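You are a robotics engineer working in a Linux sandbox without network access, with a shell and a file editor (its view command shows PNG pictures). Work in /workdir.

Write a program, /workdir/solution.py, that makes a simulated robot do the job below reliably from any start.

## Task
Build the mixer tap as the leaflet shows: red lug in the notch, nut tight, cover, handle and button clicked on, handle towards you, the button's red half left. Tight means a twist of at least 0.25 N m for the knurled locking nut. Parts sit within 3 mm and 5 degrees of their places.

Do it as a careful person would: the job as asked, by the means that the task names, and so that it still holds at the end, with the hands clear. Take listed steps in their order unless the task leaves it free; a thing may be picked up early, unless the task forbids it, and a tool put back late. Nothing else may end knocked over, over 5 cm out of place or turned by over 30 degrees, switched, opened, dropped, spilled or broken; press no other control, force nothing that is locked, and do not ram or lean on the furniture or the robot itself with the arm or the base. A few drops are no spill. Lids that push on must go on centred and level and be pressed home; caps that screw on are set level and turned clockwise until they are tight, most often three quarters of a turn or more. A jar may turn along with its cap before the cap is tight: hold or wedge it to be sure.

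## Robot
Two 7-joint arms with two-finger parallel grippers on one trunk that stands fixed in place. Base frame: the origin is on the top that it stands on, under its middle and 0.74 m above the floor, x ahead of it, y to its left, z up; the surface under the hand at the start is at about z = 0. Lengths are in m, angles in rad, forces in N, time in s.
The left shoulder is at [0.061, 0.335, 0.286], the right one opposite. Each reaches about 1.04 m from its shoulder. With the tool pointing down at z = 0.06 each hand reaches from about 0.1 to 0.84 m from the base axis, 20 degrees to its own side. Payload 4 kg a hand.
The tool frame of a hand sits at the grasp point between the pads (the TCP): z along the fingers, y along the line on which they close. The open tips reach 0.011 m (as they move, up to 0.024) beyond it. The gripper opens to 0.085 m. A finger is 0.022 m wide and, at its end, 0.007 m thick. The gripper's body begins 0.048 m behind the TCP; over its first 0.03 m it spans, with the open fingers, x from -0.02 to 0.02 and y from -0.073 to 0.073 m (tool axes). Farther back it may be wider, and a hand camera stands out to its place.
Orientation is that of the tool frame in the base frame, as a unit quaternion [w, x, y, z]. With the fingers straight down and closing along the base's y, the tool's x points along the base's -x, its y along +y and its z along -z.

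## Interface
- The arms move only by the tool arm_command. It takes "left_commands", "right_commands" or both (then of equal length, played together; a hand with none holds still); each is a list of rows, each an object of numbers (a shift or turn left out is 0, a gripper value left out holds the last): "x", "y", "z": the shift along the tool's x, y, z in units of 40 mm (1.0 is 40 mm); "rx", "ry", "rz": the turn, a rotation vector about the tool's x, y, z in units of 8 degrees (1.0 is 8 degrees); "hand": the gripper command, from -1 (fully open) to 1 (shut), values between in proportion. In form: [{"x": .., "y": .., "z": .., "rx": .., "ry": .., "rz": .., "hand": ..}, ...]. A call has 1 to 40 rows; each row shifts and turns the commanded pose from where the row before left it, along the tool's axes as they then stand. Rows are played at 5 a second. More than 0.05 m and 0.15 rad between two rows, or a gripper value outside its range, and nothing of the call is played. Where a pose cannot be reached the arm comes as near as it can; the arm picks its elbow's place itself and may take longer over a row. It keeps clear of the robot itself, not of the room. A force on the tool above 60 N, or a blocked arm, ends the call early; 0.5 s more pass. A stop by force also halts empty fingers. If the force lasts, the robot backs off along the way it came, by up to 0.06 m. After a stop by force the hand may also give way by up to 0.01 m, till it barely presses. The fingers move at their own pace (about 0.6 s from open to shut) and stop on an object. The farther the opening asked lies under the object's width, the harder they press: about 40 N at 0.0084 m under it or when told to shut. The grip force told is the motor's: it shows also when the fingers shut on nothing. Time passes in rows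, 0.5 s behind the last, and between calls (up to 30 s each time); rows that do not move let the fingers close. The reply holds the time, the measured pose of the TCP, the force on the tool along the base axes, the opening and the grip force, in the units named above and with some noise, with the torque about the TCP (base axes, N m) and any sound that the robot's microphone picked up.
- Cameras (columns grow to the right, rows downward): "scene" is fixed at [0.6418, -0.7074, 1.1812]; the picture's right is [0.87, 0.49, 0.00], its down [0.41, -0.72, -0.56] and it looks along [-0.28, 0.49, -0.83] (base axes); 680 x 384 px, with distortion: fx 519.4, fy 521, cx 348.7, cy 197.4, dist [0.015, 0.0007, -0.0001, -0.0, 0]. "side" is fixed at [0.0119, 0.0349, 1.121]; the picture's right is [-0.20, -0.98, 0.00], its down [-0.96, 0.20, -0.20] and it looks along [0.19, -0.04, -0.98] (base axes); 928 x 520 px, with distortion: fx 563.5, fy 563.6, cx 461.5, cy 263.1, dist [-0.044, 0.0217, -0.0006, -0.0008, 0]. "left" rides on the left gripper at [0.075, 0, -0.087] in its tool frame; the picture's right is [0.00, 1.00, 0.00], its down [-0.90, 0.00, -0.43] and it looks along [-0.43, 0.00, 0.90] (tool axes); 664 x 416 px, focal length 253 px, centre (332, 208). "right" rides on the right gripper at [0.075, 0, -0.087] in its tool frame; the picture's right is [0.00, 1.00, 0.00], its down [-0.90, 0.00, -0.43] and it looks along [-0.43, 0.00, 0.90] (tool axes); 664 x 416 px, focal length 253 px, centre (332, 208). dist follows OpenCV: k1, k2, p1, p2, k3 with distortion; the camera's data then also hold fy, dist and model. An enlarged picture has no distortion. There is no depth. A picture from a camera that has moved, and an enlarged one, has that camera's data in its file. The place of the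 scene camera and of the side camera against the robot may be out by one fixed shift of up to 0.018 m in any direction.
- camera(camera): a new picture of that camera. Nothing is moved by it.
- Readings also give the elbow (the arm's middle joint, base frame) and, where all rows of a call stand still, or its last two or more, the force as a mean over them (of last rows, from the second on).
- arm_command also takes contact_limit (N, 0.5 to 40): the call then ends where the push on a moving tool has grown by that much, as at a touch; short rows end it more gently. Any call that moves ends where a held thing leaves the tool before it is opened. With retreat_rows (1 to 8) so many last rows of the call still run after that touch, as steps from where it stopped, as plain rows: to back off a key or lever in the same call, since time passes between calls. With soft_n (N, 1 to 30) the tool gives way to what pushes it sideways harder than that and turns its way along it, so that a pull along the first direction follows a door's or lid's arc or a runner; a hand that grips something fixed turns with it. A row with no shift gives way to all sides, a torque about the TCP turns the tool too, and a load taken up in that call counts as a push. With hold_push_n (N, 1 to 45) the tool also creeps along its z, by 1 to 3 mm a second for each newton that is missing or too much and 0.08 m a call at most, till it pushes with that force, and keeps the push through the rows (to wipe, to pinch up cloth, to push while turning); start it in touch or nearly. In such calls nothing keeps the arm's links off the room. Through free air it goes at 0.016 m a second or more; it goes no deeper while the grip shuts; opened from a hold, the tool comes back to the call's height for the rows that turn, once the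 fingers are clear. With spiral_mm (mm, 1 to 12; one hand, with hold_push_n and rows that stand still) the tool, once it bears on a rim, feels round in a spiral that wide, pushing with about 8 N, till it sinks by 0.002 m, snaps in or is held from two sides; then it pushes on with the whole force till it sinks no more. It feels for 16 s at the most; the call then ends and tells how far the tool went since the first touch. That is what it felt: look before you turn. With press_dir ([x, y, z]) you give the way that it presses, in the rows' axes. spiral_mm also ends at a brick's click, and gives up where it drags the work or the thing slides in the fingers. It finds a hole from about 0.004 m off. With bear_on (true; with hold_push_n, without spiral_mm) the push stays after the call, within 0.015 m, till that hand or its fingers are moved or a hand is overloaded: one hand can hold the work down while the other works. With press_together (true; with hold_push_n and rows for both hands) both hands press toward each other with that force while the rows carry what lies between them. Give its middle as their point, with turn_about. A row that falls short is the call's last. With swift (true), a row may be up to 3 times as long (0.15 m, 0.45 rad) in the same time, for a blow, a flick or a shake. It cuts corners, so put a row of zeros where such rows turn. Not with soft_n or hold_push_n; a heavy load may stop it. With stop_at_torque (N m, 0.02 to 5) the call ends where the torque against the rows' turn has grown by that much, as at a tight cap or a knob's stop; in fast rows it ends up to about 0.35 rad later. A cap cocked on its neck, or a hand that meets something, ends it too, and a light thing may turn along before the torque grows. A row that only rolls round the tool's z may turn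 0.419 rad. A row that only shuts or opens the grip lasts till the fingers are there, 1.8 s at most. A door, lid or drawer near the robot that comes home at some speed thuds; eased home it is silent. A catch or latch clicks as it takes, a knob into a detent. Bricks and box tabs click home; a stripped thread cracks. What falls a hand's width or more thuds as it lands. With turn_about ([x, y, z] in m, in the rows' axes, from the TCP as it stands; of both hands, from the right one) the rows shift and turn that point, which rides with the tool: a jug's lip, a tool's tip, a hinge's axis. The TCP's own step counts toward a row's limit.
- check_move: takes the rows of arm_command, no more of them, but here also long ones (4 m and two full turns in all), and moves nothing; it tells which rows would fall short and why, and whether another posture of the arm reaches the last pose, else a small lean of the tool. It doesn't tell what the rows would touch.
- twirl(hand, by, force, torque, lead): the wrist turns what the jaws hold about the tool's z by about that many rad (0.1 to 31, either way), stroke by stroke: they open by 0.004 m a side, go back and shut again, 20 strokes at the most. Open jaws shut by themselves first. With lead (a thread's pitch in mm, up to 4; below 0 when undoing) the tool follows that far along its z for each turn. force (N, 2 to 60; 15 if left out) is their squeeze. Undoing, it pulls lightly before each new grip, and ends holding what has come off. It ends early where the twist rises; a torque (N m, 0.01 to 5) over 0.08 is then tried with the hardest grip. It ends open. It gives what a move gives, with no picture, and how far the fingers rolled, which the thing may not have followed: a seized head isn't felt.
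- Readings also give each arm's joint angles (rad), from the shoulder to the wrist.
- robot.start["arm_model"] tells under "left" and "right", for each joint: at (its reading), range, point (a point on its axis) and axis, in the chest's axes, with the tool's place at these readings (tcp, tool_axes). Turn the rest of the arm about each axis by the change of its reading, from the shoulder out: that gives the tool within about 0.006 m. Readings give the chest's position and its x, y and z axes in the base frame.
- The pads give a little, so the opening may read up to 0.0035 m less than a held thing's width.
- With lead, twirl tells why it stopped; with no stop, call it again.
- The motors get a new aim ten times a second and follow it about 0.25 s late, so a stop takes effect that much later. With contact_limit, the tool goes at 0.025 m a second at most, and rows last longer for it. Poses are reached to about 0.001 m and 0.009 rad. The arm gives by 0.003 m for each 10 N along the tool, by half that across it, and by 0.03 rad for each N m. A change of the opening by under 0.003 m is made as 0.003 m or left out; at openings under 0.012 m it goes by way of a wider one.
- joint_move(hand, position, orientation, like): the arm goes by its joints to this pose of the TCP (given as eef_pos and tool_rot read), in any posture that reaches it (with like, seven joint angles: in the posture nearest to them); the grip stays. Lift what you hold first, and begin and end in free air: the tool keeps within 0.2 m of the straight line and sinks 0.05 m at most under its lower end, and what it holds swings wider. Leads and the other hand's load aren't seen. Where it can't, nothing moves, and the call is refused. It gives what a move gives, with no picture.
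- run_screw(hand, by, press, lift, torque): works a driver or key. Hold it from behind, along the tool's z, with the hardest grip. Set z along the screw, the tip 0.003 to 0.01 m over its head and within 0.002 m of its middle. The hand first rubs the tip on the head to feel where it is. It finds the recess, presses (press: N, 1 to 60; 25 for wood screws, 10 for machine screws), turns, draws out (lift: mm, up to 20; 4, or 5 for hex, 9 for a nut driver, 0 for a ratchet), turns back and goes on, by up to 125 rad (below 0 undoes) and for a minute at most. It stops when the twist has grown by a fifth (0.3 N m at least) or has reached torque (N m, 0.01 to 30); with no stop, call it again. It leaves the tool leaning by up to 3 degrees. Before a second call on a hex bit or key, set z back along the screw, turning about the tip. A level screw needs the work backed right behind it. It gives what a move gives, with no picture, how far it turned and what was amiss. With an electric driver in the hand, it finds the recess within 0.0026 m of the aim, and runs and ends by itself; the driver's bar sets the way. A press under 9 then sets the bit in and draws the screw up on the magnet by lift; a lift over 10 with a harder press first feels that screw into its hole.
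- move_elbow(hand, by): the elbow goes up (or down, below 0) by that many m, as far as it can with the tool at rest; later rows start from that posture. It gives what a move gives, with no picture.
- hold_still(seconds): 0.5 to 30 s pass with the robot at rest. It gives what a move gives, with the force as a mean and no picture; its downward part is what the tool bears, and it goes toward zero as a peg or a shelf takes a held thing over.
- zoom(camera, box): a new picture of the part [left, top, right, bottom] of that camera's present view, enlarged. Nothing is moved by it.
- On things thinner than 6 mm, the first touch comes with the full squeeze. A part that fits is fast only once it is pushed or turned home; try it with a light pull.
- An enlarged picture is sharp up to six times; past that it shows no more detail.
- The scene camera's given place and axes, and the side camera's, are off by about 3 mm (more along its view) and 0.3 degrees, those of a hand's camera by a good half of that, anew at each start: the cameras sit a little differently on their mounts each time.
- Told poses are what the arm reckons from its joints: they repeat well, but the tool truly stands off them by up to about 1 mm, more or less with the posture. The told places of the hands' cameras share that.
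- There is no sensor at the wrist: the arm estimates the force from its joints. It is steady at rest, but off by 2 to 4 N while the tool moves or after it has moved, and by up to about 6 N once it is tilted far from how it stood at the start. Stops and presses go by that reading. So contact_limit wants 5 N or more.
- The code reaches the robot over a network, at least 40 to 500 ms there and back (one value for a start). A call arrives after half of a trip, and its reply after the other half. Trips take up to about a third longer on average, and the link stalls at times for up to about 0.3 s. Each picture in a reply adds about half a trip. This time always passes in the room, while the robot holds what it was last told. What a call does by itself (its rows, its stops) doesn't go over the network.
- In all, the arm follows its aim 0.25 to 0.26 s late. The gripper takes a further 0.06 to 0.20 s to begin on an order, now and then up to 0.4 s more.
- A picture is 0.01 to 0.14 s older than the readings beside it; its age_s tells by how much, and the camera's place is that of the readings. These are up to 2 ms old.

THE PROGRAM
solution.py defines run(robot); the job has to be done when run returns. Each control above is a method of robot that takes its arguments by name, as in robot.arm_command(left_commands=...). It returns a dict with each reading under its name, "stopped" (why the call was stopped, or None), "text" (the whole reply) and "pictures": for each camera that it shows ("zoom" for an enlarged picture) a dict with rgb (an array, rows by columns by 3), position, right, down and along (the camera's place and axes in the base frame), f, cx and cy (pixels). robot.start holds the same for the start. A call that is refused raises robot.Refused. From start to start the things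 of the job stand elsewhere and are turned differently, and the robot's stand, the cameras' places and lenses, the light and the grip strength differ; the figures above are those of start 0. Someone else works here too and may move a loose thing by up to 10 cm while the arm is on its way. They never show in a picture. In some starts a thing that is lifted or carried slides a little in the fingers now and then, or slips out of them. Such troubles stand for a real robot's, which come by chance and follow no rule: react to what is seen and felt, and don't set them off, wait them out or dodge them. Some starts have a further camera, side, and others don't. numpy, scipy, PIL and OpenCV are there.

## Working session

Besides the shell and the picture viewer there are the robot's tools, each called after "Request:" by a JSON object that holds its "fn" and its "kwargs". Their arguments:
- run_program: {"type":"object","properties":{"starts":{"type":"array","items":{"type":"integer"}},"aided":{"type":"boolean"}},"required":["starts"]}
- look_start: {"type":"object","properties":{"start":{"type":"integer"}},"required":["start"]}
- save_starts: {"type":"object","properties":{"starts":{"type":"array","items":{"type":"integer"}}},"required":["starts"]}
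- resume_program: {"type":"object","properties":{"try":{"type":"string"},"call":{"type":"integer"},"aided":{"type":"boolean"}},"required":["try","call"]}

Start 0 reads:
time_s: 0.0
left_eef_pos: [0.4685, 0.4557, 0.2931]
left_tool_rot: [0.0, 0.0, 1.0, 0.0]
left_force: [0.0, 0.0, 0.0]
left_wrist_torque: [0.0, 0.0, 0.0]
left_gripper_width: 0.0853
left_finger_force: 0.1
left_joint angles: [0.131, 0.325, 0.599, 1.56, -0.187, 1.314, -2.651]
left_elbow: [0.1971, 0.3179, 0.683]
right_eef_pos: [0.3694, -0.0699, 0.3981]
right_tool_rot: [0.0, 0.001, 1.0, 0.0]
right_force: [0.0, 0.0, 0.0]
right_wrist_torque: [0.0, 0.0, 0.0]
right_gripper_width: 0.0853
right_finger_force: 0.1
right_joint angles: [0.667, 0.216, -0.038, 1.319, 0.007, 1.606, 2.436]
right_elbow: [0.1341, -0.278, 0.697]
chest position: [0.0, -0.0003, 0.2857]
chest axes: [[1.0, 0.0, 0.0], [0.0, 1.0, 0.0], [0.0, 0.0, 1.0]]
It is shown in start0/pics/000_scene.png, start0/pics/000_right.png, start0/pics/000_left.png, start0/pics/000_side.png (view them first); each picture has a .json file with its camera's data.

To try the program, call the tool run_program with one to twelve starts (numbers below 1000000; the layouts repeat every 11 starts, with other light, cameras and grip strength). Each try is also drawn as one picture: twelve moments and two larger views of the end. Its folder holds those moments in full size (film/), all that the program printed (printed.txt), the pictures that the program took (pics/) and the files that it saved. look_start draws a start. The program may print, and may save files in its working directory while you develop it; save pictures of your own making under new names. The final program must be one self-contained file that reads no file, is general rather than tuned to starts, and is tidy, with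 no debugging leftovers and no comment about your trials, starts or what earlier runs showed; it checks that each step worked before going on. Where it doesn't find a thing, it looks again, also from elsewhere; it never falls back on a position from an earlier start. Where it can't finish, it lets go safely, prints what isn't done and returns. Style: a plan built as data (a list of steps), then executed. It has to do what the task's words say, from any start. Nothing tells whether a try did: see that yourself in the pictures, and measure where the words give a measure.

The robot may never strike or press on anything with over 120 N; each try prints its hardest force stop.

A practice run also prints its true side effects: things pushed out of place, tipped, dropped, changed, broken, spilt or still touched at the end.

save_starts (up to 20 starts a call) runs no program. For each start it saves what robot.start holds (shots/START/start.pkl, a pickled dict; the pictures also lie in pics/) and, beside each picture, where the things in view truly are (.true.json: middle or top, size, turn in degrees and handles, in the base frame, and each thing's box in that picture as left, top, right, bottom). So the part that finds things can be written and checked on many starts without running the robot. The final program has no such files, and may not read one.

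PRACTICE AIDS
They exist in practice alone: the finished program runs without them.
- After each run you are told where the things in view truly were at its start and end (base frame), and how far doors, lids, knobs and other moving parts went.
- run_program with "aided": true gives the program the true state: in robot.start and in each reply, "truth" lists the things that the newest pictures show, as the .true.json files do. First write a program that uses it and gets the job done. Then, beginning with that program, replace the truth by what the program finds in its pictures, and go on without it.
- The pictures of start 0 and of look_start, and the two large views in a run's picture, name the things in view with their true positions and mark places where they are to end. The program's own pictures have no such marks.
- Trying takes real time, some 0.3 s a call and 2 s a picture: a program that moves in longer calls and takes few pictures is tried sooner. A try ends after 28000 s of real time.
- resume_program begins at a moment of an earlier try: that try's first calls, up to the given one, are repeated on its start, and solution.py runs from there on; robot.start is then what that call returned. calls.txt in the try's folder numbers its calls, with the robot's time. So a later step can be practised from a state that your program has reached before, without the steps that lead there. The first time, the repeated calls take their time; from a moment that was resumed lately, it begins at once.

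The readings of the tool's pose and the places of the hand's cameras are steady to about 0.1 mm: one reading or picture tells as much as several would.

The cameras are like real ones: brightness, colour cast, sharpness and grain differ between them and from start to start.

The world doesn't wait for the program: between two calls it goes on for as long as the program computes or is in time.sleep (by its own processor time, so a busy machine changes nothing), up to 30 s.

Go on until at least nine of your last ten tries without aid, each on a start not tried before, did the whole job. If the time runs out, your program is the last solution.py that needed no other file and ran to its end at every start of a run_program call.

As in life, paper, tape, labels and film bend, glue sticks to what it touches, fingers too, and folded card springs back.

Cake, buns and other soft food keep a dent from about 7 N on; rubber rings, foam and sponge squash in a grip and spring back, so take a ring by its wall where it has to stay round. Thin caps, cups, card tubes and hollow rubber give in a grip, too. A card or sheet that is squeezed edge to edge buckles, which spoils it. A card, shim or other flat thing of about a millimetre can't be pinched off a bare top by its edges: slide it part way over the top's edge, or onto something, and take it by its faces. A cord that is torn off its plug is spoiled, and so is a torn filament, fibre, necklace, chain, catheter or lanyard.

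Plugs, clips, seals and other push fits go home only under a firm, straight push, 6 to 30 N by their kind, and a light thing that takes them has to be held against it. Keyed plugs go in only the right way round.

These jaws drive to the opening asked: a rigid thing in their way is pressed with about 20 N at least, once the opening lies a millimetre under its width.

```bash
cd /workdir && ls -laR . | head -50 && cat start0/pics/*.json && nproc && free -g && python3 -c "import sys, numpy, scipy, cv2; print(sys.version, numpy.__version__, scipy.__version__, cv2.__version__)"
```

```text
.:
total 16
drwxr-xr-x  4 agent agent 4096 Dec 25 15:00 .
drwxr-xr-x 22 root  root  4096 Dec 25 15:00 ..
drwxr-xr-x  2 agent agent 4096 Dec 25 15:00 pics
drwxr-xr-x  3 agent agent 4096 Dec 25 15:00 start0

./pics:
total 8
drwxr-xr-x 2 agent agent 4096 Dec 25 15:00 .
drwxr-xr-x 4 agent agent 4096 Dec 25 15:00 ..

./start0:
total 12
drwxr-xr-x 3 agent agent 4096 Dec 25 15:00 .
drwxr-xr-x 4 agent agent 4096 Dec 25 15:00 ..
drwxr-xr-x 2 agent agent 4096 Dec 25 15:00 pics

./start0/pics:
total 1820
drwxr-xr-x 2 agent agent   4096 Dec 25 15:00 .
drwxr-xr-x 3 agent agent   4096 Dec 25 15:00 ..
-rw-r--r-- 1 agent agent    197 Jan  1  1970 000_left.json
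-rw-r--r-- 1 agent agent 321264 Jan  1  1970 000_left.png
-rw-r--r-- 1 agent agent    195 Jan  1  1970 000_right.json
-rw-r--r-- 1 agent agent 431706 Jan  1  1970 000_right.png
-rw-r--r-- 1 agent agent    273 Jan  1  1970 000_scene.json
-rw-r--r-- 1 agent agent 356524 Jan  1  1970 000_scene.png
-rw-r--r-- 1 agent agent    275 Jan  1  1970 000_side.json
-rw-r--r-- 1 agent agent 720816 Jan  1  1970 000_side.png
{"position": [0.3929, 0.4542, 0.3806], "right": [-0.0011, 1.0, -0.0007], "down": [0.9025, 0.0013, 0.4307], "along": [0.4307, -0.0002, -0.9025], "f": 252.7, "cx": 332.0, "cy": 208.0, "age_s": 0.024}{"position": [0.2947, -0.0695, 0.4854], "right": [0.0012, 1.0, -0.0008], "down": [0.903, -0.0008, 0.4297], "along": [0.4297, -0.0012, -0.903], "f": 252.7, "cx": 332.0, "cy": 208.0, "age_s": 0.05}{"position": [0.6418, -0.7074, 1.1812], "right": [0.8699, 0.4932, 0.0], "down": [0.4072, -0.7182, -0.5643], "along": [-0.2783, 0.4909, -0.8256], "f": 519.4, "cx": 348.7, "cy": 197.4, "fy": 521.0, "dist": [0.015, 0.0007, -0.0001, -0.0, 0], "model": "radial", "age_s": 0.064}{"position": [0.0119, 0.0349, 1.121], "right": [-0.1992, -0.98, 0.0], "down": [-0.9609, 0.1953, -0.1964], "along": [0.1925, -0.0391, -0.9805], "f": 563.5, "cx": 461.5, "cy": 263.1, "fy": 563.6, "dist": [-0.044, 0.0217, -0.0006, -0.0008, 0], "model": "radial", "age_s": 0.092}2
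               total        used        free      shared  buff/cache   available
Mem:               3           0           3           0           0           3
Swap:              0           0           0
3.13.15 (main, Aug  5 2026, 12:25:43) [GCC 15.3.0] 2.3.5 1.16.1 4.12.0
```

View /workdir/start0/pics/000_scene.png

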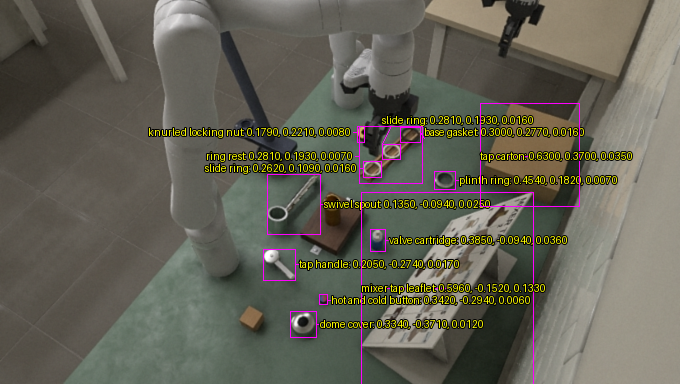

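View /workdir/start0/pics/000_side.png

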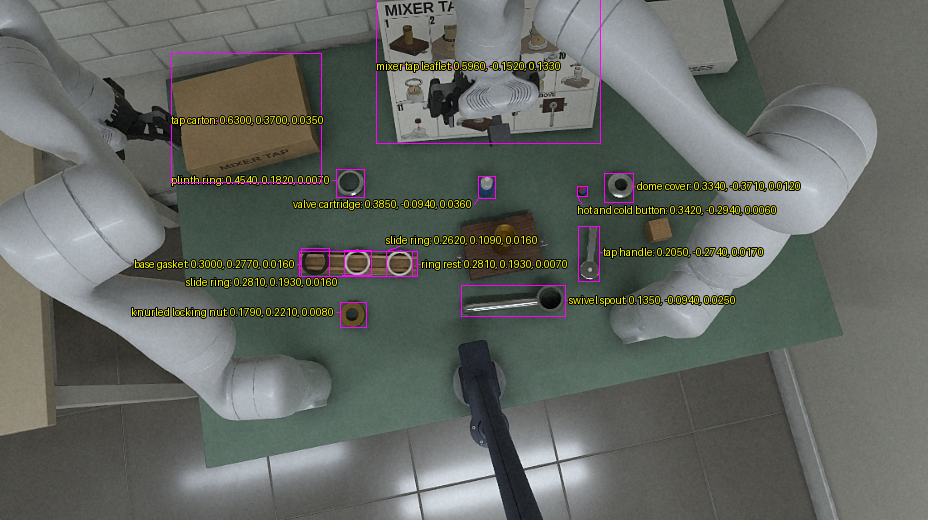

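View /workdir/start0/pics/000_right.png

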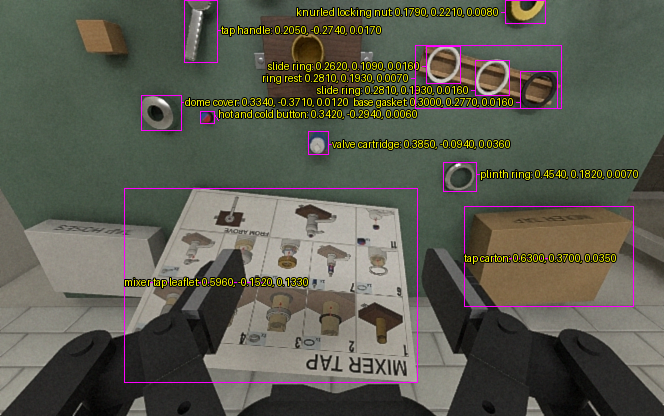

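View /workdir/start0/pics/000_left.png

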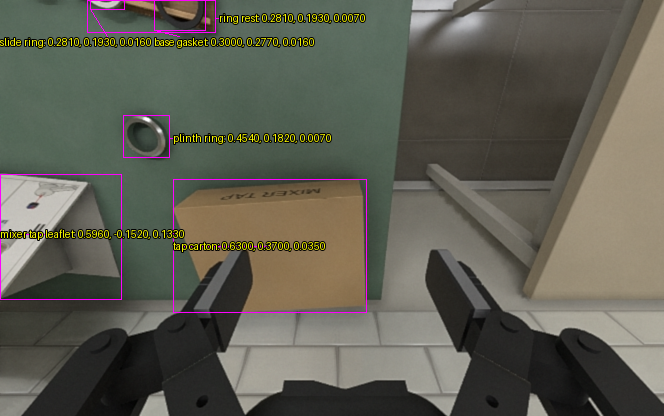

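Request:
{"fn": "save_starts", "kwargs": {"starts": [0,1,2,3,4,5,6,7,8,9,10,11,12,13,14,15,16,17,18,19]}}

```text
shots/0: start.pkl, pics/000_scene.true.json, pics/000_right.true.json, pics/000_left.true.json, pics/000_side.true.json
shots/1: start.pkl, pics/000_scene.true.json, pics/000_right.true.json, pics/000_left.true.json, pics/000_side.true.json
shots/2: start.pkl, pics/000_scene.true.json, pics/000_right.true.json, pics/000_left.true.json, pics/000_side.true.json
shots/3: start.pkl, pics/000_scene.true.json, pics/000_right.true.json, pics/000_left.true.json, pics/000_side.true.json
shots/4: start.pkl, pics/000_scene.true.json, pics/000_right.true.json, pics/000_left.true.json, pics/000_side.true.json
shots/5: start.pkl, pics/000_scene.true.json, pics/000_right.true.json, pics/000_left.true.json, pics/000_side.true.json
shots/6: start.pkl, pics/000_scene.true.json, pics/000_right.true.json, pics/000_left.true.json, pics/000_side.true.json
shots/7: start.pkl, pics/000_scene.true.json, pics/000_right.true.json, pics/000_left.true.json, pics/000_side.true.json
shots/8: start.pkl, pics/000_scene.true.json, pics/000_right.true.json, pics/000_left.true.json, pics/000_side.true.json
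shots/9: start.pkl, pics/000_scene.true.json, pics/000_right.true.json, pics/000_left.true.json, pics/000_side.true.json
shots/10: start.pkl, pics/000_scene.true.json, pics/000_right.true.json, pics/000_left.true.json, pics/000_side.true.json
shots/11: start.pkl, pics/000_scene.true.json, pics/000_right.true.json, pics/000_left.true.json, pics/000_side.true.json
shots/12: start.pkl, pics/000_scene.true.json, pics/000_right.true.json, pics/000_left.true.json, pics/000_side.true.json
shots/13: start.pkl, pics/000_scene.true.json, pics/000_right.true.json, pics/000_left.true.json, pics/000_side.true.json
shots/14: start.pkl, pics/000_scene.true.json, pics/000_right.true.json, pics/000_left.true.json, pics/000_side.true.json
shots/15: start.pkl, pics/000_scene.true.json, pics/000_right.true.json, pics/000_left.true.json, pics/000_side.true.json
shots/16: start.pkl, pics/000_scene.true.json, pics/000_right.true.json, pics/000_left.true.json, pics/000_side.true.json
shots/17: start.pkl, pics/000_scene.true.json, pics/000_right.true.json, pics/000_left.true.json, pics/000_side.true.json
shots/18: start.pkl, pics/000_scene.true.json, pics/000_right.true.json, pics/000_left.true.json, pics/000_side.true.json
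shots/19: start.pkl, pics/000_scene.true.json, pics/000_right.true.json, pics/000_left.true.json, pics/000_side.true.json
```

```bash
cd /workdir && ls -R shots | head -40; cat shots/0/pics/*.true.json 2>/dev/null | head -200
```

```text
shots:
0
1
10
11
12
13
14
15
16
17
18
19
2
3
4
5
6
7
8
9

shots/0:
pics
start.pkl

shots/0/pics:
000_left.json
000_left.png
000_left.true.json
000_right.json
000_right.png
000_right.true.json
000_scene.json
000_scene.png
000_scene.true.json
000_side.json
000_side.png
000_side.true.json

{"time_s": 0.0, "things": [{"name": "base gasket", "centre": [0.3, 0.277, 0.016], "size": [0.054, 0.054, 0.004], "yaw": -103.0, "tilt": 0, "foot_top_z": [0.014, 0.018], "box": [154, 0, 205, 30]}, {"name": "plinth ring", "centre": [0.454, 0.182, 0.007], "size": [0.056, 0.056, 0.013], "yaw": -124.0, "tilt": 0, "foot_top_z": [0.0, 0.013], "box": [123, 115, 169, 157]}, {"name": "slide ring", "centre": [0.281, 0.193, 0.016], "size": [0.05, 0.05, 0.004], "yaw": -103.0, "tilt": 0, "foot_top_z": [0.014, 0.019], "box": [90, 0, 124, 9]}, {"name": "swivel spout", "centre": [0.135, -0.094, 0.025], "size": [0.05, 0.205, 0.074], "yaw": 175.0, "tilt": 12, "foot_top_z": [-0.033, 0.084]}, {"name": "slide ring", "centre": [0.262, 0.109, 0.016], "size": [0.05, 0.05, 0.004], "yaw": -103.0, "tilt": 0, "foot_top_z": [0.014, 0.019]}, {"name": "valve cartridge", "centre": [0.385, -0.094, 0.036], "size": [0.033, 0.036, 0.072], "yaw": 128.0, "tilt": 0, "foot_top_z": [0.0, 0.072]}, {"name": "knurled locking nut", "centre": [0.179, 0.221, 0.008], "size": [0.048, 0.048, 0.015], "yaw": -7.0, "tilt": 0, "foot_top_z": [0.0, 0.015]}, {"name": "dome cover", "centre": [0.334, -0.371, 0.012], "size": [0.055, 0.055, 0.024], "yaw": 140.0, "tilt": 0, "foot_top_z": [0.0, 0.025]}, {"name": "tap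 handle", "centre": [0.205, -0.274, 0.017], "size": [0.04, 0.109, 0.034], "yaw": 72.0, "tilt": 0, "foot_top_z": [0.0, 0.034]}, {"name": "hot and cold button", "centre": [0.342, -0.294, 0.006], "size": [0.02, 0.02, 0.011], "yaw": -140.0, "tilt": 0, "foot_top_z": [0.0, 0.011]}, {"name": "tap carton", "centre": [0.63, 0.37, 0.035], "size": [0.26, 0.2, 0.07], "yaw": -86.0, "tilt": 0, "foot_top_z": [0.0, 0.07], "box": [173, 179, 366, 312]}, {"name": "mixer tap leaflet", "centre": [0.596, -0.152, 0.133], "size": [0.42, 0.193, 0.265], "yaw": -97.0, "tilt": 0, "foot_top_z": [0.0, 0.265], "box": [0, 174, 121, 299]}, {"name": "ring rest", "centre": [0.281, 0.193, 0.007], "size": [0.24, 0.044, 0.014], "yaw": -103.0, "tilt": 0, "foot_top_z": [0.0, 0.014], "box": [87, 0, 215, 32]}]}{"time_s": 0.0, "things": [{"name": "base gasket", "centre": [0.3, 0.277, 0.016], "size": [0.054, 0.054, 0.004], "yaw": -103.0, "tilt": 0, "foot_top_z": [0.014, 0.018], "box": [520, 71, 557, 108]}, {"name": "plinth ring", "centre": [0.454, 0.182, 0.007], "size": [0.056, 0.056, 0.013], "yaw": -124.0, "tilt": 0, "foot_top_z": [0.0, 0.013], "box": [443, 162, 476, 191]}, {"name": "slide ring", "centre": [0.281, 0.193, 0.016], "size": [0.05, 0.05, 0.004], "yaw": -103.0, "tilt": 0, "foot_top_z": [0.014, 0.019], "box": [475, 60, 509, 95]}, {"name": "swivel spout", "centre": [0.135, -0.094, 0.025], "size": [0.05, 0.205, 0.074], "yaw": 175.0, "tilt": 12, "foot_top_z": [-0.033, 0.084]}, {"name": "slide ring", "centre": [0.262, 0.109, 0.016], "size": [0.05, 0.05, 0.004], "yaw": -103.0, "tilt": 0, "foot_top_z": [0.014, 0.019], "box": [426, 46, 460, 83]}, {"name": "valve cartridge", "centre": [0.385, -0.094, 0.036], "size": [0.033, 0.036, 0.072], "yaw": 128.0, "tilt": 0, "foot_top_z": [0.0, 0.072], "box": [308, 131, 328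, 154]}, {"name": "knurled locking nut", "centre": [0.179, 0.221, 0.008], "size": [0.048, 0.048, 0.015], "yaw": -7.0, "tilt": 0, "foot_top_z": [0.0, 0.015], "box": [505, 0, 545, 23]}, {"name": "dome cover", "centre": [0.334, -0.371, 0.012], "size": [0.055, 0.055, 0.024], "yaw": 140.0, "tilt": 0, "foot_top_z": [0.0, 0.025], "box": [141, 95, 181, 130]}, {"name": "tap handle", "centre": [0.205, -0.274, 0.017], "size": [0.04, 0.109, 0.034], "yaw": 72.0, "tilt": 0, "foot_top_z": [0.0, 0.034], "box": [184, 0, 217, 62]}, {"name": "hot and cold button", "centre": [0.342, -0.294, 0.006], "size": [0.02, 0.02, 0.011], "yaw": -140.0, "tilt": 0, "foot_top_z": [0.0, 0.011], "box": [200, 111, 214, 123]}, {"name": "tap carton", "centre": [0.63, 0.37, 0.035], "size": [0.26, 0.2, 0.07], "yaw": -86.0, "tilt": 0, "foot_top_z": [0.0, 0.07], "box": [464, 206, 633, 306]}, {"name": "mixer tap leaflet", "centre": [0.596, -0.152, 0.133], "size": [0.42, 0.193, 0.265], "yaw": -97.0, "tilt": 0, "foot_top_z": [0.0, 0.265], "box": [124, 188, 417, 382]}, {"name": "ring rest", "centre": [0.281, 0.193, 0.007], "size": [0.24, 0.044, 0.014], "yaw": -103.0, "tilt": 0, "foot_top_z": [0.0, 0.014], "box": [415, 45, 561, 108]}]}{"time_s": 0.0, "things": [{"name": "base gasket", "centre": [0.3, 0.277, 0.016], "size": [0.054, 0.054, 0.004], "yaw": -103.0, "tilt": 0, "foot_top_z": [0.014, 0.018], "box": [400, 127, 420, 142]}, {"name": "plinth ring", "centre": [0.454, 0.182, 0.007], "size": [0.056, 0.056, 0.013], "yaw": -124.0, "tilt": 0, "foot_top_z": [0.0, 0.013], "box": [434, 171, 455, 189]}, {"name": "slide ring", "centre": [0.281, 0.193, 0.016], "size": [0.05, 0.05, 0.004], "yaw": -103.0, "tilt": 0, "foot_top_z": [0.014, 0.019], "box": [382, 144, 400, 159]}, {"name": "swivel spout", "centre": [0.135, -0.094, 0.025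], "size": [0.05, 0.205, 0.074], "yaw": 175.0, "tilt": 12, "foot_top_z": [-0.033, 0.084], "box": [267, 174, 320, 234]}, {"name": "slide ring", "centre": [0.262, 0.109, 0.016], "size": [0.05, 0.05, 0.004], "yaw": -103.0, "tilt": 0, "foot_top_z": [0.014, 0.019], "box": [363, 161, 381, 177]}, {"name": "valve cartridge", "centre": [0.385, -0.094, 0.036], "size": [0.033, 0.036, 0.072], "yaw": 128.0, "tilt": 0, "foot_top_z": [0.0, 0.072], "box": [370, 229, 385, 251]}, {"name": "knurled locking nut", "centre": [0.179, 0.221, 0.008], "size": [0.048, 0.048, 0.015], "yaw": -7.0, "tilt": 0, "foot_top_z": [0.0, 0.015], "box": [357, 126, 364, 142]}, {"name": "dome cover", "centre": [0.334, -0.371, 0.012], "size": [0.055, 0.055, 0.024], "yaw": 140.0, "tilt": 0, "foot_top_z": [0.0, 0.025], "box": [290, 311, 316, 337]}, {"name": "tap handle", "centre": [0.205, -0.274, 0.017], "size": [0.04, 0.109, 0.034], "yaw": 72.0, "tilt": 0, "foot_top_z": [0.0, 0.034], "box": [263, 249, 295, 280]}, {"name": "hot and cold button", "centre": [0.342, -0.294, 0.006], "size": [0.02, 0.02, 0.011], "yaw": -140.0, "tilt": 0, "foot_top_z": [0.0, 0.011], "box": [319, 294, 327, 304]}, {"name": "tap carton", "centre": [0.63, 0.37, 0.035], "size": [0.26, 0.2, 0.07], "yaw": -86.0, "tilt": 0, "foot_top_z": [0.0, 0.07], "box": [480, 103, 579, 206]}, {"name": "mixer tap leaflet", "centre": [0.596, -0.152, 0.133], "size": [0.42, 0.193, 0.265], "yaw": -97.0, "tilt": 0, "foot_top_z": [0.0, 0.265], "box": [361, 192, 533, 395]}, {"name": "ring rest", "centre": [0.281, 0.193, 0.007], "size": [0.24, 0.044, 0.014], "yaw": -103.0, "tilt": 0, "foot_top_z": [0.0, 0.014], "box": [359, 126, 422, 183]}]}{"time_s": 0.0, "things": [{"name": "base gasket", "centre": [0.3, 0.277, 0.016], "size": [0.054, 0.054, 0.004], "yaw": -103.0,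 "tilt": 0, "foot_top_z": [0.014, 0.018], "box": [301, 248, 329, 276]}, {"name": "plinth ring", "centre": [0.454, 0.182, 0.007], "size": [0.056, 0.056, 0.013], "yaw": -124.0, "tilt": 0, "foot_top_z": [0.0, 0.013], "box": [336, 169, 364, 197]}, {"name": "slide ring", "centre": [0.281, 0.193, 0.016], "size": [0.05, 0.05, 0.004], "yaw": -103.0, "tilt": 0, "foot_top_z": [0.014, 0.019], "box": [344, 250, 371, 275]}, {"name": "swivel spout", "centre": [0.135, -0.094, 0.025], "size": [0.05, 0.205, 0.074], "yaw": 175.0, "tilt": 12, "foot_top_z": [-0.033, 0.084], "box": [461, 285, 565, 316]}, {"name": "slide ring", "centre": [0.262, 0.109, 0.016], "size": [0.05, 0.05, 0.004], "yaw": -103.0, "tilt": 0, "foot_top_z": [0.014, 0.019], "box": [386, 251, 412, 276]}, {"name": "valve cartridge", "centre": [0.385, -0.094, 0.036], "size": [0.033, 0.036, 0.072], "yaw": 128.0, "tilt": 0, "foot_top_z": [0.0, 0.072], "box": [478, 176, 495, 198]}, {"name": "knurled locking nut", "centre": [0.179, 0.221, 0.008], "size": [0.048, 0.048, 0.015], "yaw": -7.0, "tilt": 0, "foot_top_z": [0.0, 0.015], "box": [340, 302, 366, 327]}, {"name": "dome cover", "centre": [0.334, -0.371, 0.012], "size": [0.055, 0.055, 0.024], "yaw": 140.0, "tilt": 0, "foot_top_z": [0.0, 0.025], "box": [604, 173, 633, 202]}, {"name": "tap handle", "centre": [0.205, -0.274, 0.017], "size": [0.04, 0.109, 0.034], "yaw": 72.0, "tilt": 0, "foot_top_z": [0.0, 0.034], "box": [578, 226, 599, 281]}, {"name": "hot and cold button", "centre": [0.342, -0.294, 0.006], "size": [0.02, 0.02, 0.011], "yaw": -140.0, "tilt": 0, "foot_top_z": [0.0, 0.011], "box": [577, 186, 587, 196]}, {"name": "tap carton", "centre": [0.63, 0.37, 0.035], "size": [0.26, 0.2, 0.07], "yaw": -86.0, "tilt": 0, "foot_top_z": [0.0, 0.07], "box": [171, 53, 321, 182]}, {"name":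 "mixer tap leaflet", "centre": [0.596, -0.152, 0.133], "size": [0.42, 0.193, 0.265], "yaw": -97.0, "tilt": 0, "foot_top_z": [0.0, 0.265], "box": [376, -5, 600, 143]}, {"name": "ring rest", "centre": [0.281, 0.193, 0.007], "size": [0.24, 0.044, 0.014], "yaw": -103.0, "tilt": 0, "foot_top_z": [0.0, 0.014], "box": [299, 251, 417, 276]}]}
```

```bash
cd /workdir && cat > /tmp/a.py <<'E'
import pickle, json, glob, numpy as np
s=pickle.load(open('shots/0/start.pkl','rb'))
for k,v in s.items():
    if k=='pictures':
        for c,p in v.items(): print(c,{a:(b.shape if a=='rgb' else b) for a,b in p.items()})
    else: print(k,repr(v))
for i in range(20):
    s=pickle.load(open(f'shots/{i}/start.pkl','rb'))
    print('---',i,{c:(p['rgb'].shape,round(p['f'])) for c,p in s['pictures'].items()}, s['left_eef_pos'], s['right_eef_pos'], s['chest position'] if 'chest position' in s else None)
    seen={}
    for f in glob.glob(f'shots/{i}/pics/*.true.json'):
        for t in json.load(open(f))['things']:
            seen[(t['name'],tuple(t['centre']))]=t
    if i<12:
      for k,t in sorted(seen.items()): print('   ',t['name'],t['centre'],t['size'],t['yaw'],t['tilt'],{a:b for a,b in t.items() if a not in('name','centre','size','yaw','tilt','box','foot_top_z')})
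E
python3 /tmp/a.py
```

```text
stopped None
text 'time_s: 0.0\nleft_eef_pos: [0.4685, 0.4557, 0.2931]\nleft_tool_rot: [0.0, 0.0, 1.0, 0.0]\nleft_force: [0.0, 0.0, 0.0]\nleft_wrist_torque: [0.0, 0.0, 0.0]\nleft_gripper_width: 0.0853\nleft_finger_force: 0.1\nleft_joint angles: [0.131, 0.325, 0.599, 1.56, -0.187, 1.314, -2.651]\nleft_elbow: [0.1971, 0.3179, 0.683]\nright_eef_pos: [0.3694, -0.0699, 0.3981]\nright_tool_rot: [0.0, 0.001, 1.0, 0.0]\nright_force: [0.0, 0.0, 0.0]\nright_wrist_torque: [0.0, 0.0, 0.0]\nright_gripper_width: 0.0853\nright_finger_force: 0.1\nright_joint angles: [0.667, 0.216, -0.038, 1.319, 0.007, 1.606, 2.436]\nright_elbow: [0.1341, -0.278, 0.697]\nchest position: [0.0, -0.0003, 0.2857]\nchest axes: [[1.0, 0.0, 0.0], [0.0, 1.0, 0.0], [0.0, 0.0, 1.0]]'
time_s 0.0
left_eef_pos [0.4685, 0.4557, 0.2931]
left_tool_rot [0.0, 0.0, 1.0, 0.0]
left_force [0.0, 0.0, 0.0]
left_wrist_torque [0.0, 0.0, 0.0]
left_gripper_width 0.0853
left_finger_force 0.1
left_joint angles [0.131, 0.325, 0.599, 1.56, -0.187, 1.314, -2.651]
left_elbow [0.1971, 0.3179, 0.683]
right_eef_pos [0.3694, -0.0699, 0.3981]
right_tool_rot [0.0, 0.001, 1.0, 0.0]
right_force [0.0, 0.0, 0.0]
right_wrist_torque [0.0, 0.0, 0.0]
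right_gripper_width 0.0853
right_finger_force 0.1
right_joint angles [0.667, 0.216, -0.038, 1.319, 0.007, 1.606, 2.436]
right_elbow [0.1341, -0.278, 0.697]
chest position [0.0, -0.0003, 0.2857]
chest axes [[1.0, 0.0, 0.0], [0.0, 1.0, 0.0], [0.0, 0.0, 1.0]]
scene {'position': array([ 0.6418, -0.7074,  1.1812]), 'right': array([0.8699, 0.4932, 0.    ]), 'down': array([ 0.4072, -0.7182, -0.5643]), 'along': array([-0.2783,  0.4909, -0.8256]), 'f': 519.4, 'cx': 348.7, 'cy': 197.4, 'fy': 521.0, 'dist': array([ 0.015 ,  0.0007, -0.0001, -0.    ,  0.    ]), 'model': 'radial', 'age_s': 0.064, 'rgb': (384, 680, 3)}
right {'position': array([ 0.2947, -0.0695,  0.4854]), 'right': array([ 1.2e-03,  1.0e+00, -8.0e-04]), 'down': array([ 9.030e-01, -8.000e-04,  4.297e-01]), 'along': array([ 0.4297, -0.0012, -0.903 ]), 'f': 252.7, 'cx': 332.0, 'cy': 208.0, 'age_s': 0.05, 'rgb': (416, 664, 3)}
left {'position': array([0.3929, 0.4542, 0.3806]), 'right': array([-1.1e-03,  1.0e+00, -7.0e-04]), 'down': array([0.9025, 0.0013, 0.4307]), 'along': array([ 4.307e-01, -2.000e-04, -9.025e-01]), 'f': 252.7, 'cx': 332.0, 'cy': 208.0, 'age_s': 0.024, 'rgb': (416, 664, 3)}
side {'position': array([0.0119, 0.0349, 1.121 ]), 'right': array([-0.1992, -0.98  ,  0.    ]), 'down': array([-0.9609,  0.1953, -0.1964]), 'along': array([ 0.1925, -0.0391, -0.9805]), 'f': 563.5, 'cx': 461.5, 'cy': 263.1, 'fy': 563.6, 'dist': array([-0.044 ,  0.0217, -0.0006, -0.0008,  0.    ]), 'model': 'radial', 'age_s': 0.092, 'rgb': (520, 928, 3)}
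arm_model {'left': {'at': [0.1316, 0.32498, 0.59882, 1.56032, -0.1871, 1.31406, -2.6515], 'range': [[-3.05433, 3.05433], [-2.19911, 2.19911], [-3.05433, 3.05433], [0.03491, 2.53073], [-3.05433, 3.05433], [-2.04204, 2.04204], [-3.05433, 3.05433]], 'point': [[0.06, 0.33, -0.1283], [0.0607, 0.3353, 0.0], [0.1281, 0.3328, 0.1994], [0.1974, 0.3184, 0.3976], [0.3779, 0.4077, 0.3436], [0.4684, 0.4558, 0.3167], [0.4685, 0.4556, 0.1492]], 'axis': [[0.0, 0.0, -1.0], [0.1311, 0.9914, 0.0], [0.3166, -0.0419, 0.9476], [-0.4212, 0.889, 0.18], [0.8532, 0.4556, -0.2538], [-0.471, 0.8821, 0.0], [0.0001, 0.0001, -1.0]], 'slides': [False, False, False, False, False, False, False], 'tcp': [0.4685, 0.4556, 0.0072], 'tool_axes': [[-1.0, -0.0004, -0.0001], [-0.0004, 1.0, 0.0001], [0.0001, 0.0001, -1.0]]}, 'right': {'at': [0.66672, 0.21694, -0.03805, 1.31929, 0.00768, 1.60588, 2.43631], 'range': [[-3.05433, 3.05433], [-2.19911, 2.19911], [-3.05433, 3.05433], [0.03491, 2.53073], [-3.05433, 3.05433], [-2.04204, 2.04204], [-3.05433, 3.05433]], 'point': [[0.06, -0.33, -0.1283], [0.0633, -0.3342, 0.0], [0.1029, -0.3112, 0.2055], [0.1343, -0.2783, 0.411], [0.289, -0.1387, 0.4183], [0.3696, -0.0701, 0.4219], [0.3694, -0.0699, 0.2545]], 'axis': [[0.0, 0.0, 1.0], [-0.6184, 0.7859, 0.0], [-0.1692, -0.1332, -0.9765], [-0.6472, 0.7623, 0.0082], [-0.762, -0.6466, -0.0347], [-0.647, 0.7625, 0.0005], [0.0006, -0.0001, 1.0]], 'slides': [False, False, False, False, False, False, False], 'tcp': [0.3694, -0.0699, 0.1124], 'tool_axes': [[-1.0, 0.0015, 0.0006], [0.0015, 1.0, 0.0001], [-0.0006, 0.0001, -1.0]]}}
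--- 0 {'scene': ((384, 680, 3), 519), 'right': ((416, 664, 3), 253), 'left': ((416, 664, 3), 253), 'side': ((520, 928, 3), 564)} [0.4685, 0.4557, 0.2931] [0.3694, -0.0699, 0.3981] [0.0, -0.0003, 0.2857]
    base gasket [0.3, 0.277, 0.016] [0.054, 0.054, 0.004] -103.0 0 {}
    dome cover [0.334, -0.371, 0.012] [0.055, 0.055, 0.024] 140.0 0 {}
    hot and cold button [0.342, -0.294, 0.006] [0.02, 0.02, 0.011] -140.0 0 {}
    knurled locking nut [0.179, 0.221, 0.008] [0.048, 0.048, 0.015] -7.0 0 {}
    mixer tap leaflet [0.596, -0.152, 0.133] [0.42, 0.193, 0.265] -97.0 0 {}
    plinth ring [0.454, 0.182, 0.007] [0.056, 0.056, 0.013] -124.0 0 {}
    ring rest [0.281, 0.193, 0.007] [0.24, 0.044, 0.014] -103.0 0 {}
    slide ring [0.262, 0.109, 0.016] [0.05, 0.05, 0.004] -103.0 0 {}
    slide ring [0.281, 0.193, 0.016] [0.05, 0.05, 0.004] -103.0 0 {}
    swivel spout [0.135, -0.094, 0.025] [0.05, 0.205, 0.074] 175.0 12 {}
    tap carton [0.63, 0.37, 0.035] [0.26, 0.2, 0.07] -86.0 0 {}
    tap handle [0.205, -0.274, 0.017] [0.04, 0.109, 0.034] 72.0 0 {}
    valve cartridge [0.385, -0.094, 0.036] [0.033, 0.036, 0.072] 128.0 0 {}
--- 1 {'scene': ((384, 680, 3), 350), 'right': ((416, 664, 3), 253), 'left': ((416, 664, 3), 253), 'side': ((520, 928, 3), 642)} [0.4478, 0.4618, 0.3022] [0.3759, -0.0091, 0.3347] [0.0001, -0.0001, 0.2859]
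    base gasket [0.168, 0.331, 0.016] [0.054, 0.054, 0.004] -85.0 0 {}
    dome cover [0.295, -0.397, 0.012] [0.055, 0.055, 0.024] -138.0 0 {}
    hot and cold button [0.416, -0.338, 0.006] [0.02, 0.02, 0.011] -84.0 0 {}
    knurled locking nut [0.305, 0.115, 0.008] [0.048, 0.048, 0.015] -144.0 0 {}
    mixer tap leaflet [0.543, -0.056, 0.133] [0.42, 0.193, 0.265] -98.0 0 {}
    plinth ring [0.076, 0.201, 0.007] [0.056, 0.056, 0.013] -134.0 0 {}
    slide ring [0.175, 0.245, 0.016] [0.05, 0.05, 0.004] -85.0 0 {}
    slide ring [0.183, 0.16, 0.016] [0.05, 0.05, 0.004] -85.0 0 {}
    swivel spout [0.372, -0.063, 0.025] [0.05, 0.205, 0.074] -178.0 12 {}
    tap carton [0.58, 0.42, 0.035] [0.26, 0.2, 0.07] -86.0 0 {}
    tap handle [0.18, -0.289, 0.017] [0.04, 0.109, 0.034] 110.0 0 {}
    valve cartridge [0.252, 0.268, 0.036] [0.033, 0.036, 0.072] -156.0 0 {}
--- 2 {'scene': ((384, 680, 3), 394), 'right': ((416, 664, 3), 253), 'left': ((416, 664, 3), 253), 'side': ((520, 928, 3), 522)} [0.4063, 0.4423, 0.367] [0.373, 0.0477, 0.3426] [-0.0, 0.0002, 0.2858]
    base gasket [0.238, 0.341, 0.016] [0.054, 0.054, 0.004] -94.0 0 {}
    dome cover [0.329, -0.289, 0.012] [0.055, 0.055, 0.024] 167.0 0 {}
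    hot and cold button [0.4, -0.307, 0.006] [0.02, 0.02, 0.011] 163.0 0 {}
    knurled locking nut [0.013, 0.151, 0.008] [0.048, 0.048, 0.015] -5.0 0 {}
    mixer tap leaflet [0.518, 0.094, 0.133] [0.42, 0.193, 0.265] -85.0 0 {}
    plinth ring [0.321, 0.293, 0.007] [0.056, 0.056, 0.013] -143.0 0 {}
    ring rest [0.231, 0.255, 0.007] [0.24, 0.044, 0.014] -94.0 0 {}
    slide ring [0.225, 0.17, 0.016] [0.05, 0.05, 0.004] -94.0 0 {}
    slide ring [0.231, 0.255, 0.016] [0.05, 0.05, 0.004] -94.0 0 {}
    swivel spout [0.105, -0.189, 0.025] [0.05, 0.205, 0.074] -103.0 12 {}
    tap carton [0.63, 0.47, 0.035] [0.26, 0.2, 0.07] -86.0 0 {}
    tap handle [0.337, -0.177, 0.017] [0.04, 0.109, 0.034] 97.0 0 {}
    valve cartridge [0.136, -0.012, 0.036] [0.033, 0.036, 0.072] -70.0 0 {}
--- 3 {'scene': ((384, 680, 3), 519), 'right': ((416, 664, 3), 253), 'left': ((416, 664, 3), 253), 'side': ((520, 928, 3), 496)} [0.4855, 0.419, 0.3113] [0.3665, -0.0844, 0.3302] [0.0, -0.0001, 0.2858]
    base gasket [0.139, 0.23, 0.016] [0.054, 0.054, 0.004] -74.0 0 {}
    dome cover [0.415, -0.37, 0.012] [0.055, 0.055, 0.024] -163.0 0 {}
    hot and cold button [0.393, -0.281, 0.006] [0.02, 0.02, 0.011] 3.0 0 {}
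    knurled locking nut [0.433, 0.277, 0.008] [0.048, 0.048, 0.015] 148.0 0 {}
    mixer tap leaflet [0.572, -0.181, 0.133] [0.42, 0.193, 0.265] -91.0 0 {}
    plinth ring [0.397, 0.176, 0.007] [0.056, 0.056, 0.013] -11.0 0 {}
    ring rest [0.163, 0.148, 0.007] [0.24, 0.044, 0.014] -74.0 0 {}
    slide ring [0.163, 0.148, 0.016] [0.05, 0.05, 0.004] -74.0 0 {}
    slide ring [0.187, 0.065, 0.016] [0.05, 0.05, 0.004] -74.0 0 {}
    swivel spout [0.17, -0.101, 0.036] [0.05, 0.205, 0.074] 37.0 2 {}
    tap carton [0.63, 0.37, 0.035] [0.26, 0.2, 0.07] -86.0 0 {}
    tap handle [0.293, -0.286, 0.017] [0.04, 0.109, 0.034] -90.0 0 {}
    valve cartridge [0.366, -0.124, 0.036] [0.033, 0.036, 0.072] 90.0 0 {}
--- 4 {'scene': ((384, 680, 3), 371), 'right': ((416, 664, 3), 253), 'left': ((416, 664, 3), 253), 'side': ((520, 928, 3), 669)} [0.4305, 0.4495, 0.386] [0.3739, -0.0405, 0.3238] [-0.0, -0.0001, 0.2858]
    base gasket [0.201, 0.278, 0.016] [0.054, 0.054, 0.004] -93.0 0 {}
    dome cover [0.354, -0.421, 0.012] [0.055, 0.055, 0.024] 2.0 0 {}
    hot and cold button [0.285, -0.325, 0.006] [0.02, 0.02, 0.011] -10.0 0 {}
    knurled locking nut [0.403, 0.224, 0.008] [0.048, 0.048, 0.015] 101.0 0 {}
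    mixer tap leaflet [0.51, -0.047, 0.133] [0.42, 0.193, 0.265] -86.0 0 {}
    plinth ring [-0.029, 0.094, 0.007] [0.056, 0.056, 0.013] -91.0 0 {}
    ring rest [0.195, 0.192, 0.007] [0.24, 0.044, 0.014] -93.0 0 {}
    slide ring [0.19, 0.106, 0.016] [0.05, 0.05, 0.004] -93.0 0 {}
    slide ring [0.195, 0.192, 0.016] [0.05, 0.05, 0.004] -93.0 0 {}
    swivel spout [0.263, -0.058, 0.037] [0.05, 0.205, 0.074] -156.0 0 {}
    tap carton [0.58, 0.42, 0.035] [0.26, 0.2, 0.07] -86.0 0 {}
    tap handle [0.21, -0.241, 0.017] [0.04, 0.109, 0.034] 87.0 0 {}
    valve cartridge [0.248, 0.391, 0.036] [0.033, 0.036, 0.072] 154.0 0 {}
--- 5 {'scene': ((384, 680, 3), 375), 'right': ((416, 664, 3), 253), 'left': ((416, 664, 3), 253), 'side': ((520, 928, 3), 594)} [0.3767, 0.5012, 0.3203] [0.3752, 0.0268, 0.2689] [-0.0, 0.0001, 0.2856]
    base gasket [0.225, 0.331, 0.016] [0.054, 0.054, 0.004] -90.0 0 {}
    dome cover [0.316, -0.38, 0.012] [0.055, 0.055, 0.024] -51.0 0 {}
    hot and cold button [0.351, -0.183, 0.006] [0.02, 0.02, 0.011] -51.0 0 {}
    knurled locking nut [0.322, 0.16, 0.008] [0.048, 0.048, 0.015] -77.0 0 {}
    mixer tap leaflet [0.564, 0.075, 0.133] [0.42, 0.193, 0.265] -86.0 0 {}
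    plinth ring [0.122, 0.163, 0.007] [0.056, 0.056, 0.013] -150.0 0 {}
    ring rest [0.225, 0.245, 0.007] [0.24, 0.044, 0.014] -90.0 0 {}
    slide ring [0.225, 0.159, 0.016] [0.05, 0.05, 0.004] -90.0 0 {}
    slide ring [0.225, 0.245, 0.016] [0.05, 0.05, 0.004] -90.0 0 {}
    swivel spout [0.088, -0.219, 0.025] [0.05, 0.205, 0.074] -104.0 12 {}
    tap carton [0.63, 0.47, 0.035] [0.26, 0.2, 0.07] -86.0 0 {}
    tap handle [0.37, -0.1, 0.017] [0.04, 0.109, 0.034] -78.0 0 {}
    valve cartridge [0.473, 0.393, 0.036] [0.033, 0.036, 0.072] 137.0 0 {}
--- 6 {'scene': ((384, 680, 3), 493), 'right': ((416, 664, 3), 253), 'left': ((416, 664, 3), 253), 'side': ((520, 928, 3), 669)} [0.3607, 0.286, 0.3751] [0.3738, -0.0408, 0.3466] [0.0, 0.0, 0.2859]
    base gasket [0.169, 0.175, 0.016] [0.054, 0.054, 0.004] -112.0 0 {}
    dome cover [0.434, -0.34, 0.012] [0.055, 0.055, 0.024] 90.0 0 {}
    hot and cold button [0.366, -0.141, 0.006] [0.02, 0.02, 0.011] 46.0 0 {}
    knurled locking nut [0.364, 0.297, 0.008] [0.048, 0.048, 0.015] -145.0 0 {}
    mixer tap leaflet [0.588, 0.048, 0.133] [0.42, 0.193, 0.265] -87.0 0 {}
    plinth ring [0.399, -0.036, 0.007] [0.056, 0.056, 0.013] 57.0 0 {}
    ring rest [0.137, 0.095, 0.007] [0.24, 0.044, 0.014] -112.0 0 {}
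    slide ring [0.105, 0.015, 0.016] [0.05, 0.05, 0.004] -112.0 0 {}
    slide ring [0.137, 0.095, 0.016] [0.05, 0.05, 0.004] -112.0 0 {}
    swivel spout [0.177, -0.188, 0.036] [0.05, 0.205, 0.074] 171.0 2 {}
    tap handle [0.317, -0.245, 0.017] [0.04, 0.109, 0.034] 87.0 0 {}
    valve cartridge [0.025, 0.22, 0.036] [0.033, 0.036, 0.072] 59.0 0 {}
--- 7 {'scene': ((384, 680, 3), 464), 'right': ((416, 664, 3), 253), 'left': ((416, 664, 3), 253), 'side': ((520, 928, 3), 669)} [0.4328, 0.4538, 0.2982] [0.3755, 0.0241, 0.3619] [0.0001, -0.0001, 0.2857]
    base gasket [0.404, 0.308, 0.016] [0.054, 0.054, 0.004] -118.0 0 {}
    dome cover [0.071, -0.191, 0.012] [0.055, 0.055, 0.024] -142.0 0 {}
    hot and cold button [0.098, -0.09, 0.006] [0.02, 0.02, 0.011] 118.0 0 {}
    knurled locking nut [0.329, 0.354, 0.008] [0.048, 0.048, 0.015] -90.0 0 {}
    mixer tap leaflet [0.424, -0.089, 0.133] [0.42, 0.193, 0.265] -136.0 0 {}
    plinth ring [0.132, 0.243, 0.007] [0.056, 0.056, 0.013] 76.0 0 {}
    ring rest [0.364, 0.232, 0.007] [0.24, 0.044, 0.014] -118.0 0 {}
    slide ring [0.324, 0.156, 0.016] [0.05, 0.05, 0.004] -118.0 0 {}
    slide ring [0.364, 0.232, 0.016] [0.05, 0.05, 0.004] -118.0 0 {}
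    swivel spout [-0.072, 0.119, 0.025] [0.05, 0.205, 0.074] -33.0 12 {}
    tap handle [0.238, -0.029, 0.017] [0.04, 0.109, 0.034] 165.0 0 {}
    valve cartridge [0.446, 0.14, 0.036] [0.033, 0.036, 0.072] 169.0 0 {}
--- 8 {'scene': ((384, 680, 3), 491), 'right': ((416, 664, 3), 253), 'left': ((416, 664, 3), 253), 'side': ((520, 928, 3), 669)} [0.3235, 0.1921, 0.3859] [0.4444, -0.1174, 0.3043] [-0.0001, -0.0, 0.2858]
    base gasket [0.214, 0.234, 0.016] [0.054, 0.054, 0.004] -91.0 0 {}
    dome cover [0.278, -0.321, 0.012] [0.055, 0.055, 0.024] -118.0 0 {}
    hot and cold button [0.417, -0.357, 0.006] [0.02, 0.02, 0.011] -107.0 0 {}
    knurled locking nut [0.147, -0.017, 0.008] [0.048, 0.048, 0.015] 103.0 0 {}
    mixer tap leaflet [0.588, -0.047, 0.133] [0.42, 0.193, 0.265] -82.0 0 {}
    plinth ring [0.412, 0.079, 0.007] [0.056, 0.056, 0.013] 0.0 0 {}
    ring rest [0.213, 0.148, 0.007] [0.24, 0.044, 0.014] -91.0 0 {}
    slide ring [0.212, 0.062, 0.016] [0.05, 0.05, 0.004] -91.0 0 {}
    slide ring [0.213, 0.148, 0.016] [0.05, 0.05, 0.004] -91.0 0 {}
    swivel spout [0.083, -0.157, 0.025] [0.05, 0.205, 0.074] -178.0 12 {}
    tap handle [0.345, -0.195, 0.017] [0.04, 0.109, 0.034] -155.0 0 {}
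    valve cartridge [0.294, 0.062, 0.036] [0.033, 0.036, 0.072] 72.0 0 {}
--- 9 {'scene': ((384, 680, 3), 413), 'right': ((416, 664, 3), 253), 'left': ((416, 664, 3), 253), 'side': ((520, 928, 3), 613)} [0.4902, 0.4205, 0.3014] [0.3747, -0.035, 0.315] [0.0, -0.0001, 0.2858]
    base gasket [0.17, 0.272, 0.016] [0.054, 0.054, 0.004] -77.0 0 {}
    dome cover [0.411, -0.333, 0.012] [0.055, 0.055, 0.024] -119.0 0 {}
    hot and cold button [0.367, -0.241, 0.006] [0.02, 0.02, 0.011] -15.0 0 {}
    knurled locking nut [0.317, 0.183, 0.008] [0.048, 0.048, 0.015] 71.0 0 {}
    mixer tap leaflet [0.503, -0.03, 0.133] [0.42, 0.193, 0.265] -87.0 0 {}
    plinth ring [0.115, -0.091, 0.007] [0.056, 0.056, 0.013] -124.0 0 {}
    ring rest [0.189, 0.188, 0.007] [0.24, 0.044, 0.014] -77.0 0 {}
    slide ring [0.189, 0.188, 0.016] [0.05, 0.05, 0.004] -77.0 0 {}
    slide ring [0.208, 0.104, 0.016] [0.05, 0.05, 0.004] -77.0 0 {}
    swivel spout [0.222, -0.285, 0.025] [0.05, 0.205, 0.074] 15.0 12 {}
    tap carton [0.63, 0.37, 0.035] [0.26, 0.2, 0.07] -86.0 0 {}
    tap handle [0.312, -0.291, 0.017] [0.04, 0.109, 0.034] 2.0 0 {}
    valve cartridge [0.107, 0.022, 0.036] [0.033, 0.036, 0.072] -150.0 0 {}
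--- 10 {'scene': ((384, 680, 3), 519), 'right': ((416, 664, 3), 253), 'left': ((416, 664, 3), 253), 'side': ((520, 928, 3), 630)} [0.4309, 0.4557, 0.3598] [0.3744, 0.0378, 0.269] [0.0001, 0.0001, 0.2857]
    base gasket [0.255, 0.562, 0.016] [0.054, 0.054, 0.004] -58.0 0 {}
    dome cover [0.289, 0.01, 0.012] [0.055, 0.055, 0.024] 171.0 0 {}
    hot and cold button [0.419, 0.073, 0.006] [0.02, 0.02, 0.011] -150.0 0 {}
    knurled locking nut [0.051, 0.224, 0.008] [0.048, 0.048, 0.015] 114.0 0 {}
    mixer tap leaflet [0.566, 0.234, 0.133] [0.42, 0.193, 0.265] -91.0 0 {}
    plinth ring [0.407, 0.288, 0.007] [0.056, 0.056, 0.013] 74.0 0 {}
    prop block [0.225, -0.123, 0.017] [0.04, 0.04, 0.034] -90.0 0 {}
    ring rest [0.3, 0.489, 0.007] [0.24, 0.044, 0.014] -58.0 0 {}
    slide ring [0.3, 0.489, 0.016] [0.05, 0.05, 0.004] -58.0 0 {}
    slide ring [0.344, 0.416, 0.016] [0.05, 0.05, 0.004] -58.0 0 {}
    swivel spout [0.195, 0.16, 0.036] [0.05, 0.205, 0.074] 25.0 2 {}
    tap carton [0.63, 0.67, 0.035] [0.26, 0.2, 0.07] -86.0 0 {}
    tap handle [0.391, 0.168, 0.017] [0.04, 0.109, 0.034] 129.0 0 {}
    valve cartridge [0.073, 0.448, 0.036] [0.033, 0.036, 0.072] -72.0 0 {}
--- 11 {'scene': ((384, 680, 3), 409), 'right': ((416, 664, 3), 253), 'left': ((416, 664, 3), 253), 'side': ((520, 928, 3), 669)} [0.5048, 0.4418, 0.2919] [0.3758, -0.017, 0.3349] [0.0001, 0.0001, 0.2858]
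    base gasket [0.3, 0.277, 0.016] [0.054, 0.054, 0.004] -103.0 0 {}
    dome cover [0.334, -0.371, 0.012] [0.055, 0.055, 0.024] 140.0 0 {}
    hot and cold button [0.342, -0.294, 0.006] [0.02, 0.02, 0.011] -140.0 0 {}
    knurled locking nut [0.179, 0.221, 0.008] [0.048, 0.048, 0.015] -7.0 0 {}
    mixer tap leaflet [0.596, -0.152, 0.133] [0.42, 0.193, 0.265] -97.0 0 {}
    plinth ring [0.454, 0.182, 0.007] [0.056, 0.056, 0.013] -124.0 0 {}
    ring rest [0.281, 0.193, 0.007] [0.24, 0.044, 0.014] -103.0 0 {}
    slide ring [0.262, 0.109, 0.016] [0.05, 0.05, 0.004] -103.0 0 {}
    slide ring [0.281, 0.193, 0.016] [0.05, 0.05, 0.004] -103.0 0 {}
    swivel spout [0.135, -0.094, 0.025] [0.05, 0.205, 0.074] 175.0 12 {}
    tap carton [0.63, 0.37, 0.035] [0.26, 0.2, 0.07] -86.0 0 {}
    tap handle [0.205, -0.274, 0.017] [0.04, 0.109, 0.034] 72.0 0 {}
    valve cartridge [0.385, -0.094, 0.036] [0.033, 0.036, 0.072] 128.0 0 {}
--- 12 {'scene': ((384, 680, 3), 519), 'right': ((416, 664, 3), 253), 'left': ((416, 664, 3), 253), 'side': ((520, 928, 3), 669)} [0.4551, 0.5006, 0.3693] [0.3755, 0.0265, 0.3335] [-0.0001, 0.0001, 0.2857]
--- 13 {'scene': ((384, 680, 3), 426), 'right': ((416, 664, 3), 253), 'left': ((416, 664, 3), 253), 'side': ((520, 928, 3), 669)} [0.4143, 0.628, 0.3265] [0.3719, 0.0571, 0.3071] [0.0001, 0.0, 0.2858]
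--- 14 {'scene': ((384, 680, 3), 457), 'right': ((416, 664, 3), 253), 'left': ((416, 664, 3), 253), 'side': ((520, 928, 3), 524)} [0.3839, 0.2525, 0.3618] [0.3723, -0.0537, 0.3444] [0.0001, 0.0, 0.286]
--- 15 {'scene': ((384, 680, 3), 434), 'right': ((416, 664, 3), 253), 'left': ((416, 664, 3), 253), 'side': ((520, 928, 3), 669)} [0.4976, 0.3972, 0.3276] [0.3759, -0.0074, 0.2927] [0.0002, 0.0001, 0.2858]
--- 16 {'scene': ((384, 680, 3), 383), 'right': ((416, 664, 3), 253), 'left': ((416, 664, 3), 253), 'side': ((520, 928, 3), 543)} [0.4219, 0.5191, 0.3024] [0.3753, 0.0279, 0.2912] [-0.0, 0.0, 0.2857]
--- 17 {'scene': ((384, 680, 3), 418), 'right': ((416, 664, 3), 253), 'left': ((416, 664, 3), 253), 'side': ((520, 928, 3), 669)} [0.3952, 0.2349, 0.3475] [0.443, -0.1227, 0.3395] [-0.0, -0.0001, 0.2858]
--- 18 {'scene': ((384, 680, 3), 484), 'right': ((416, 664, 3), 253), 'left': ((416, 664, 3), 253), 'side': ((520, 928, 3), 649)} [0.3824, 0.5185, 0.315] [0.3725, 0.0496, 0.308] [-0.0001, 0.0002, 0.2858]
--- 19 {'scene': ((384, 680, 3), 471), 'right': ((416, 664, 3), 253), 'left': ((416, 664, 3), 253), 'side': ((520, 928, 3), 509)} [0.4263, 0.1726, 0.3365] [0.4292, -0.1658, 0.3002] [-0.0, 0.0001, 0.2857]
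```

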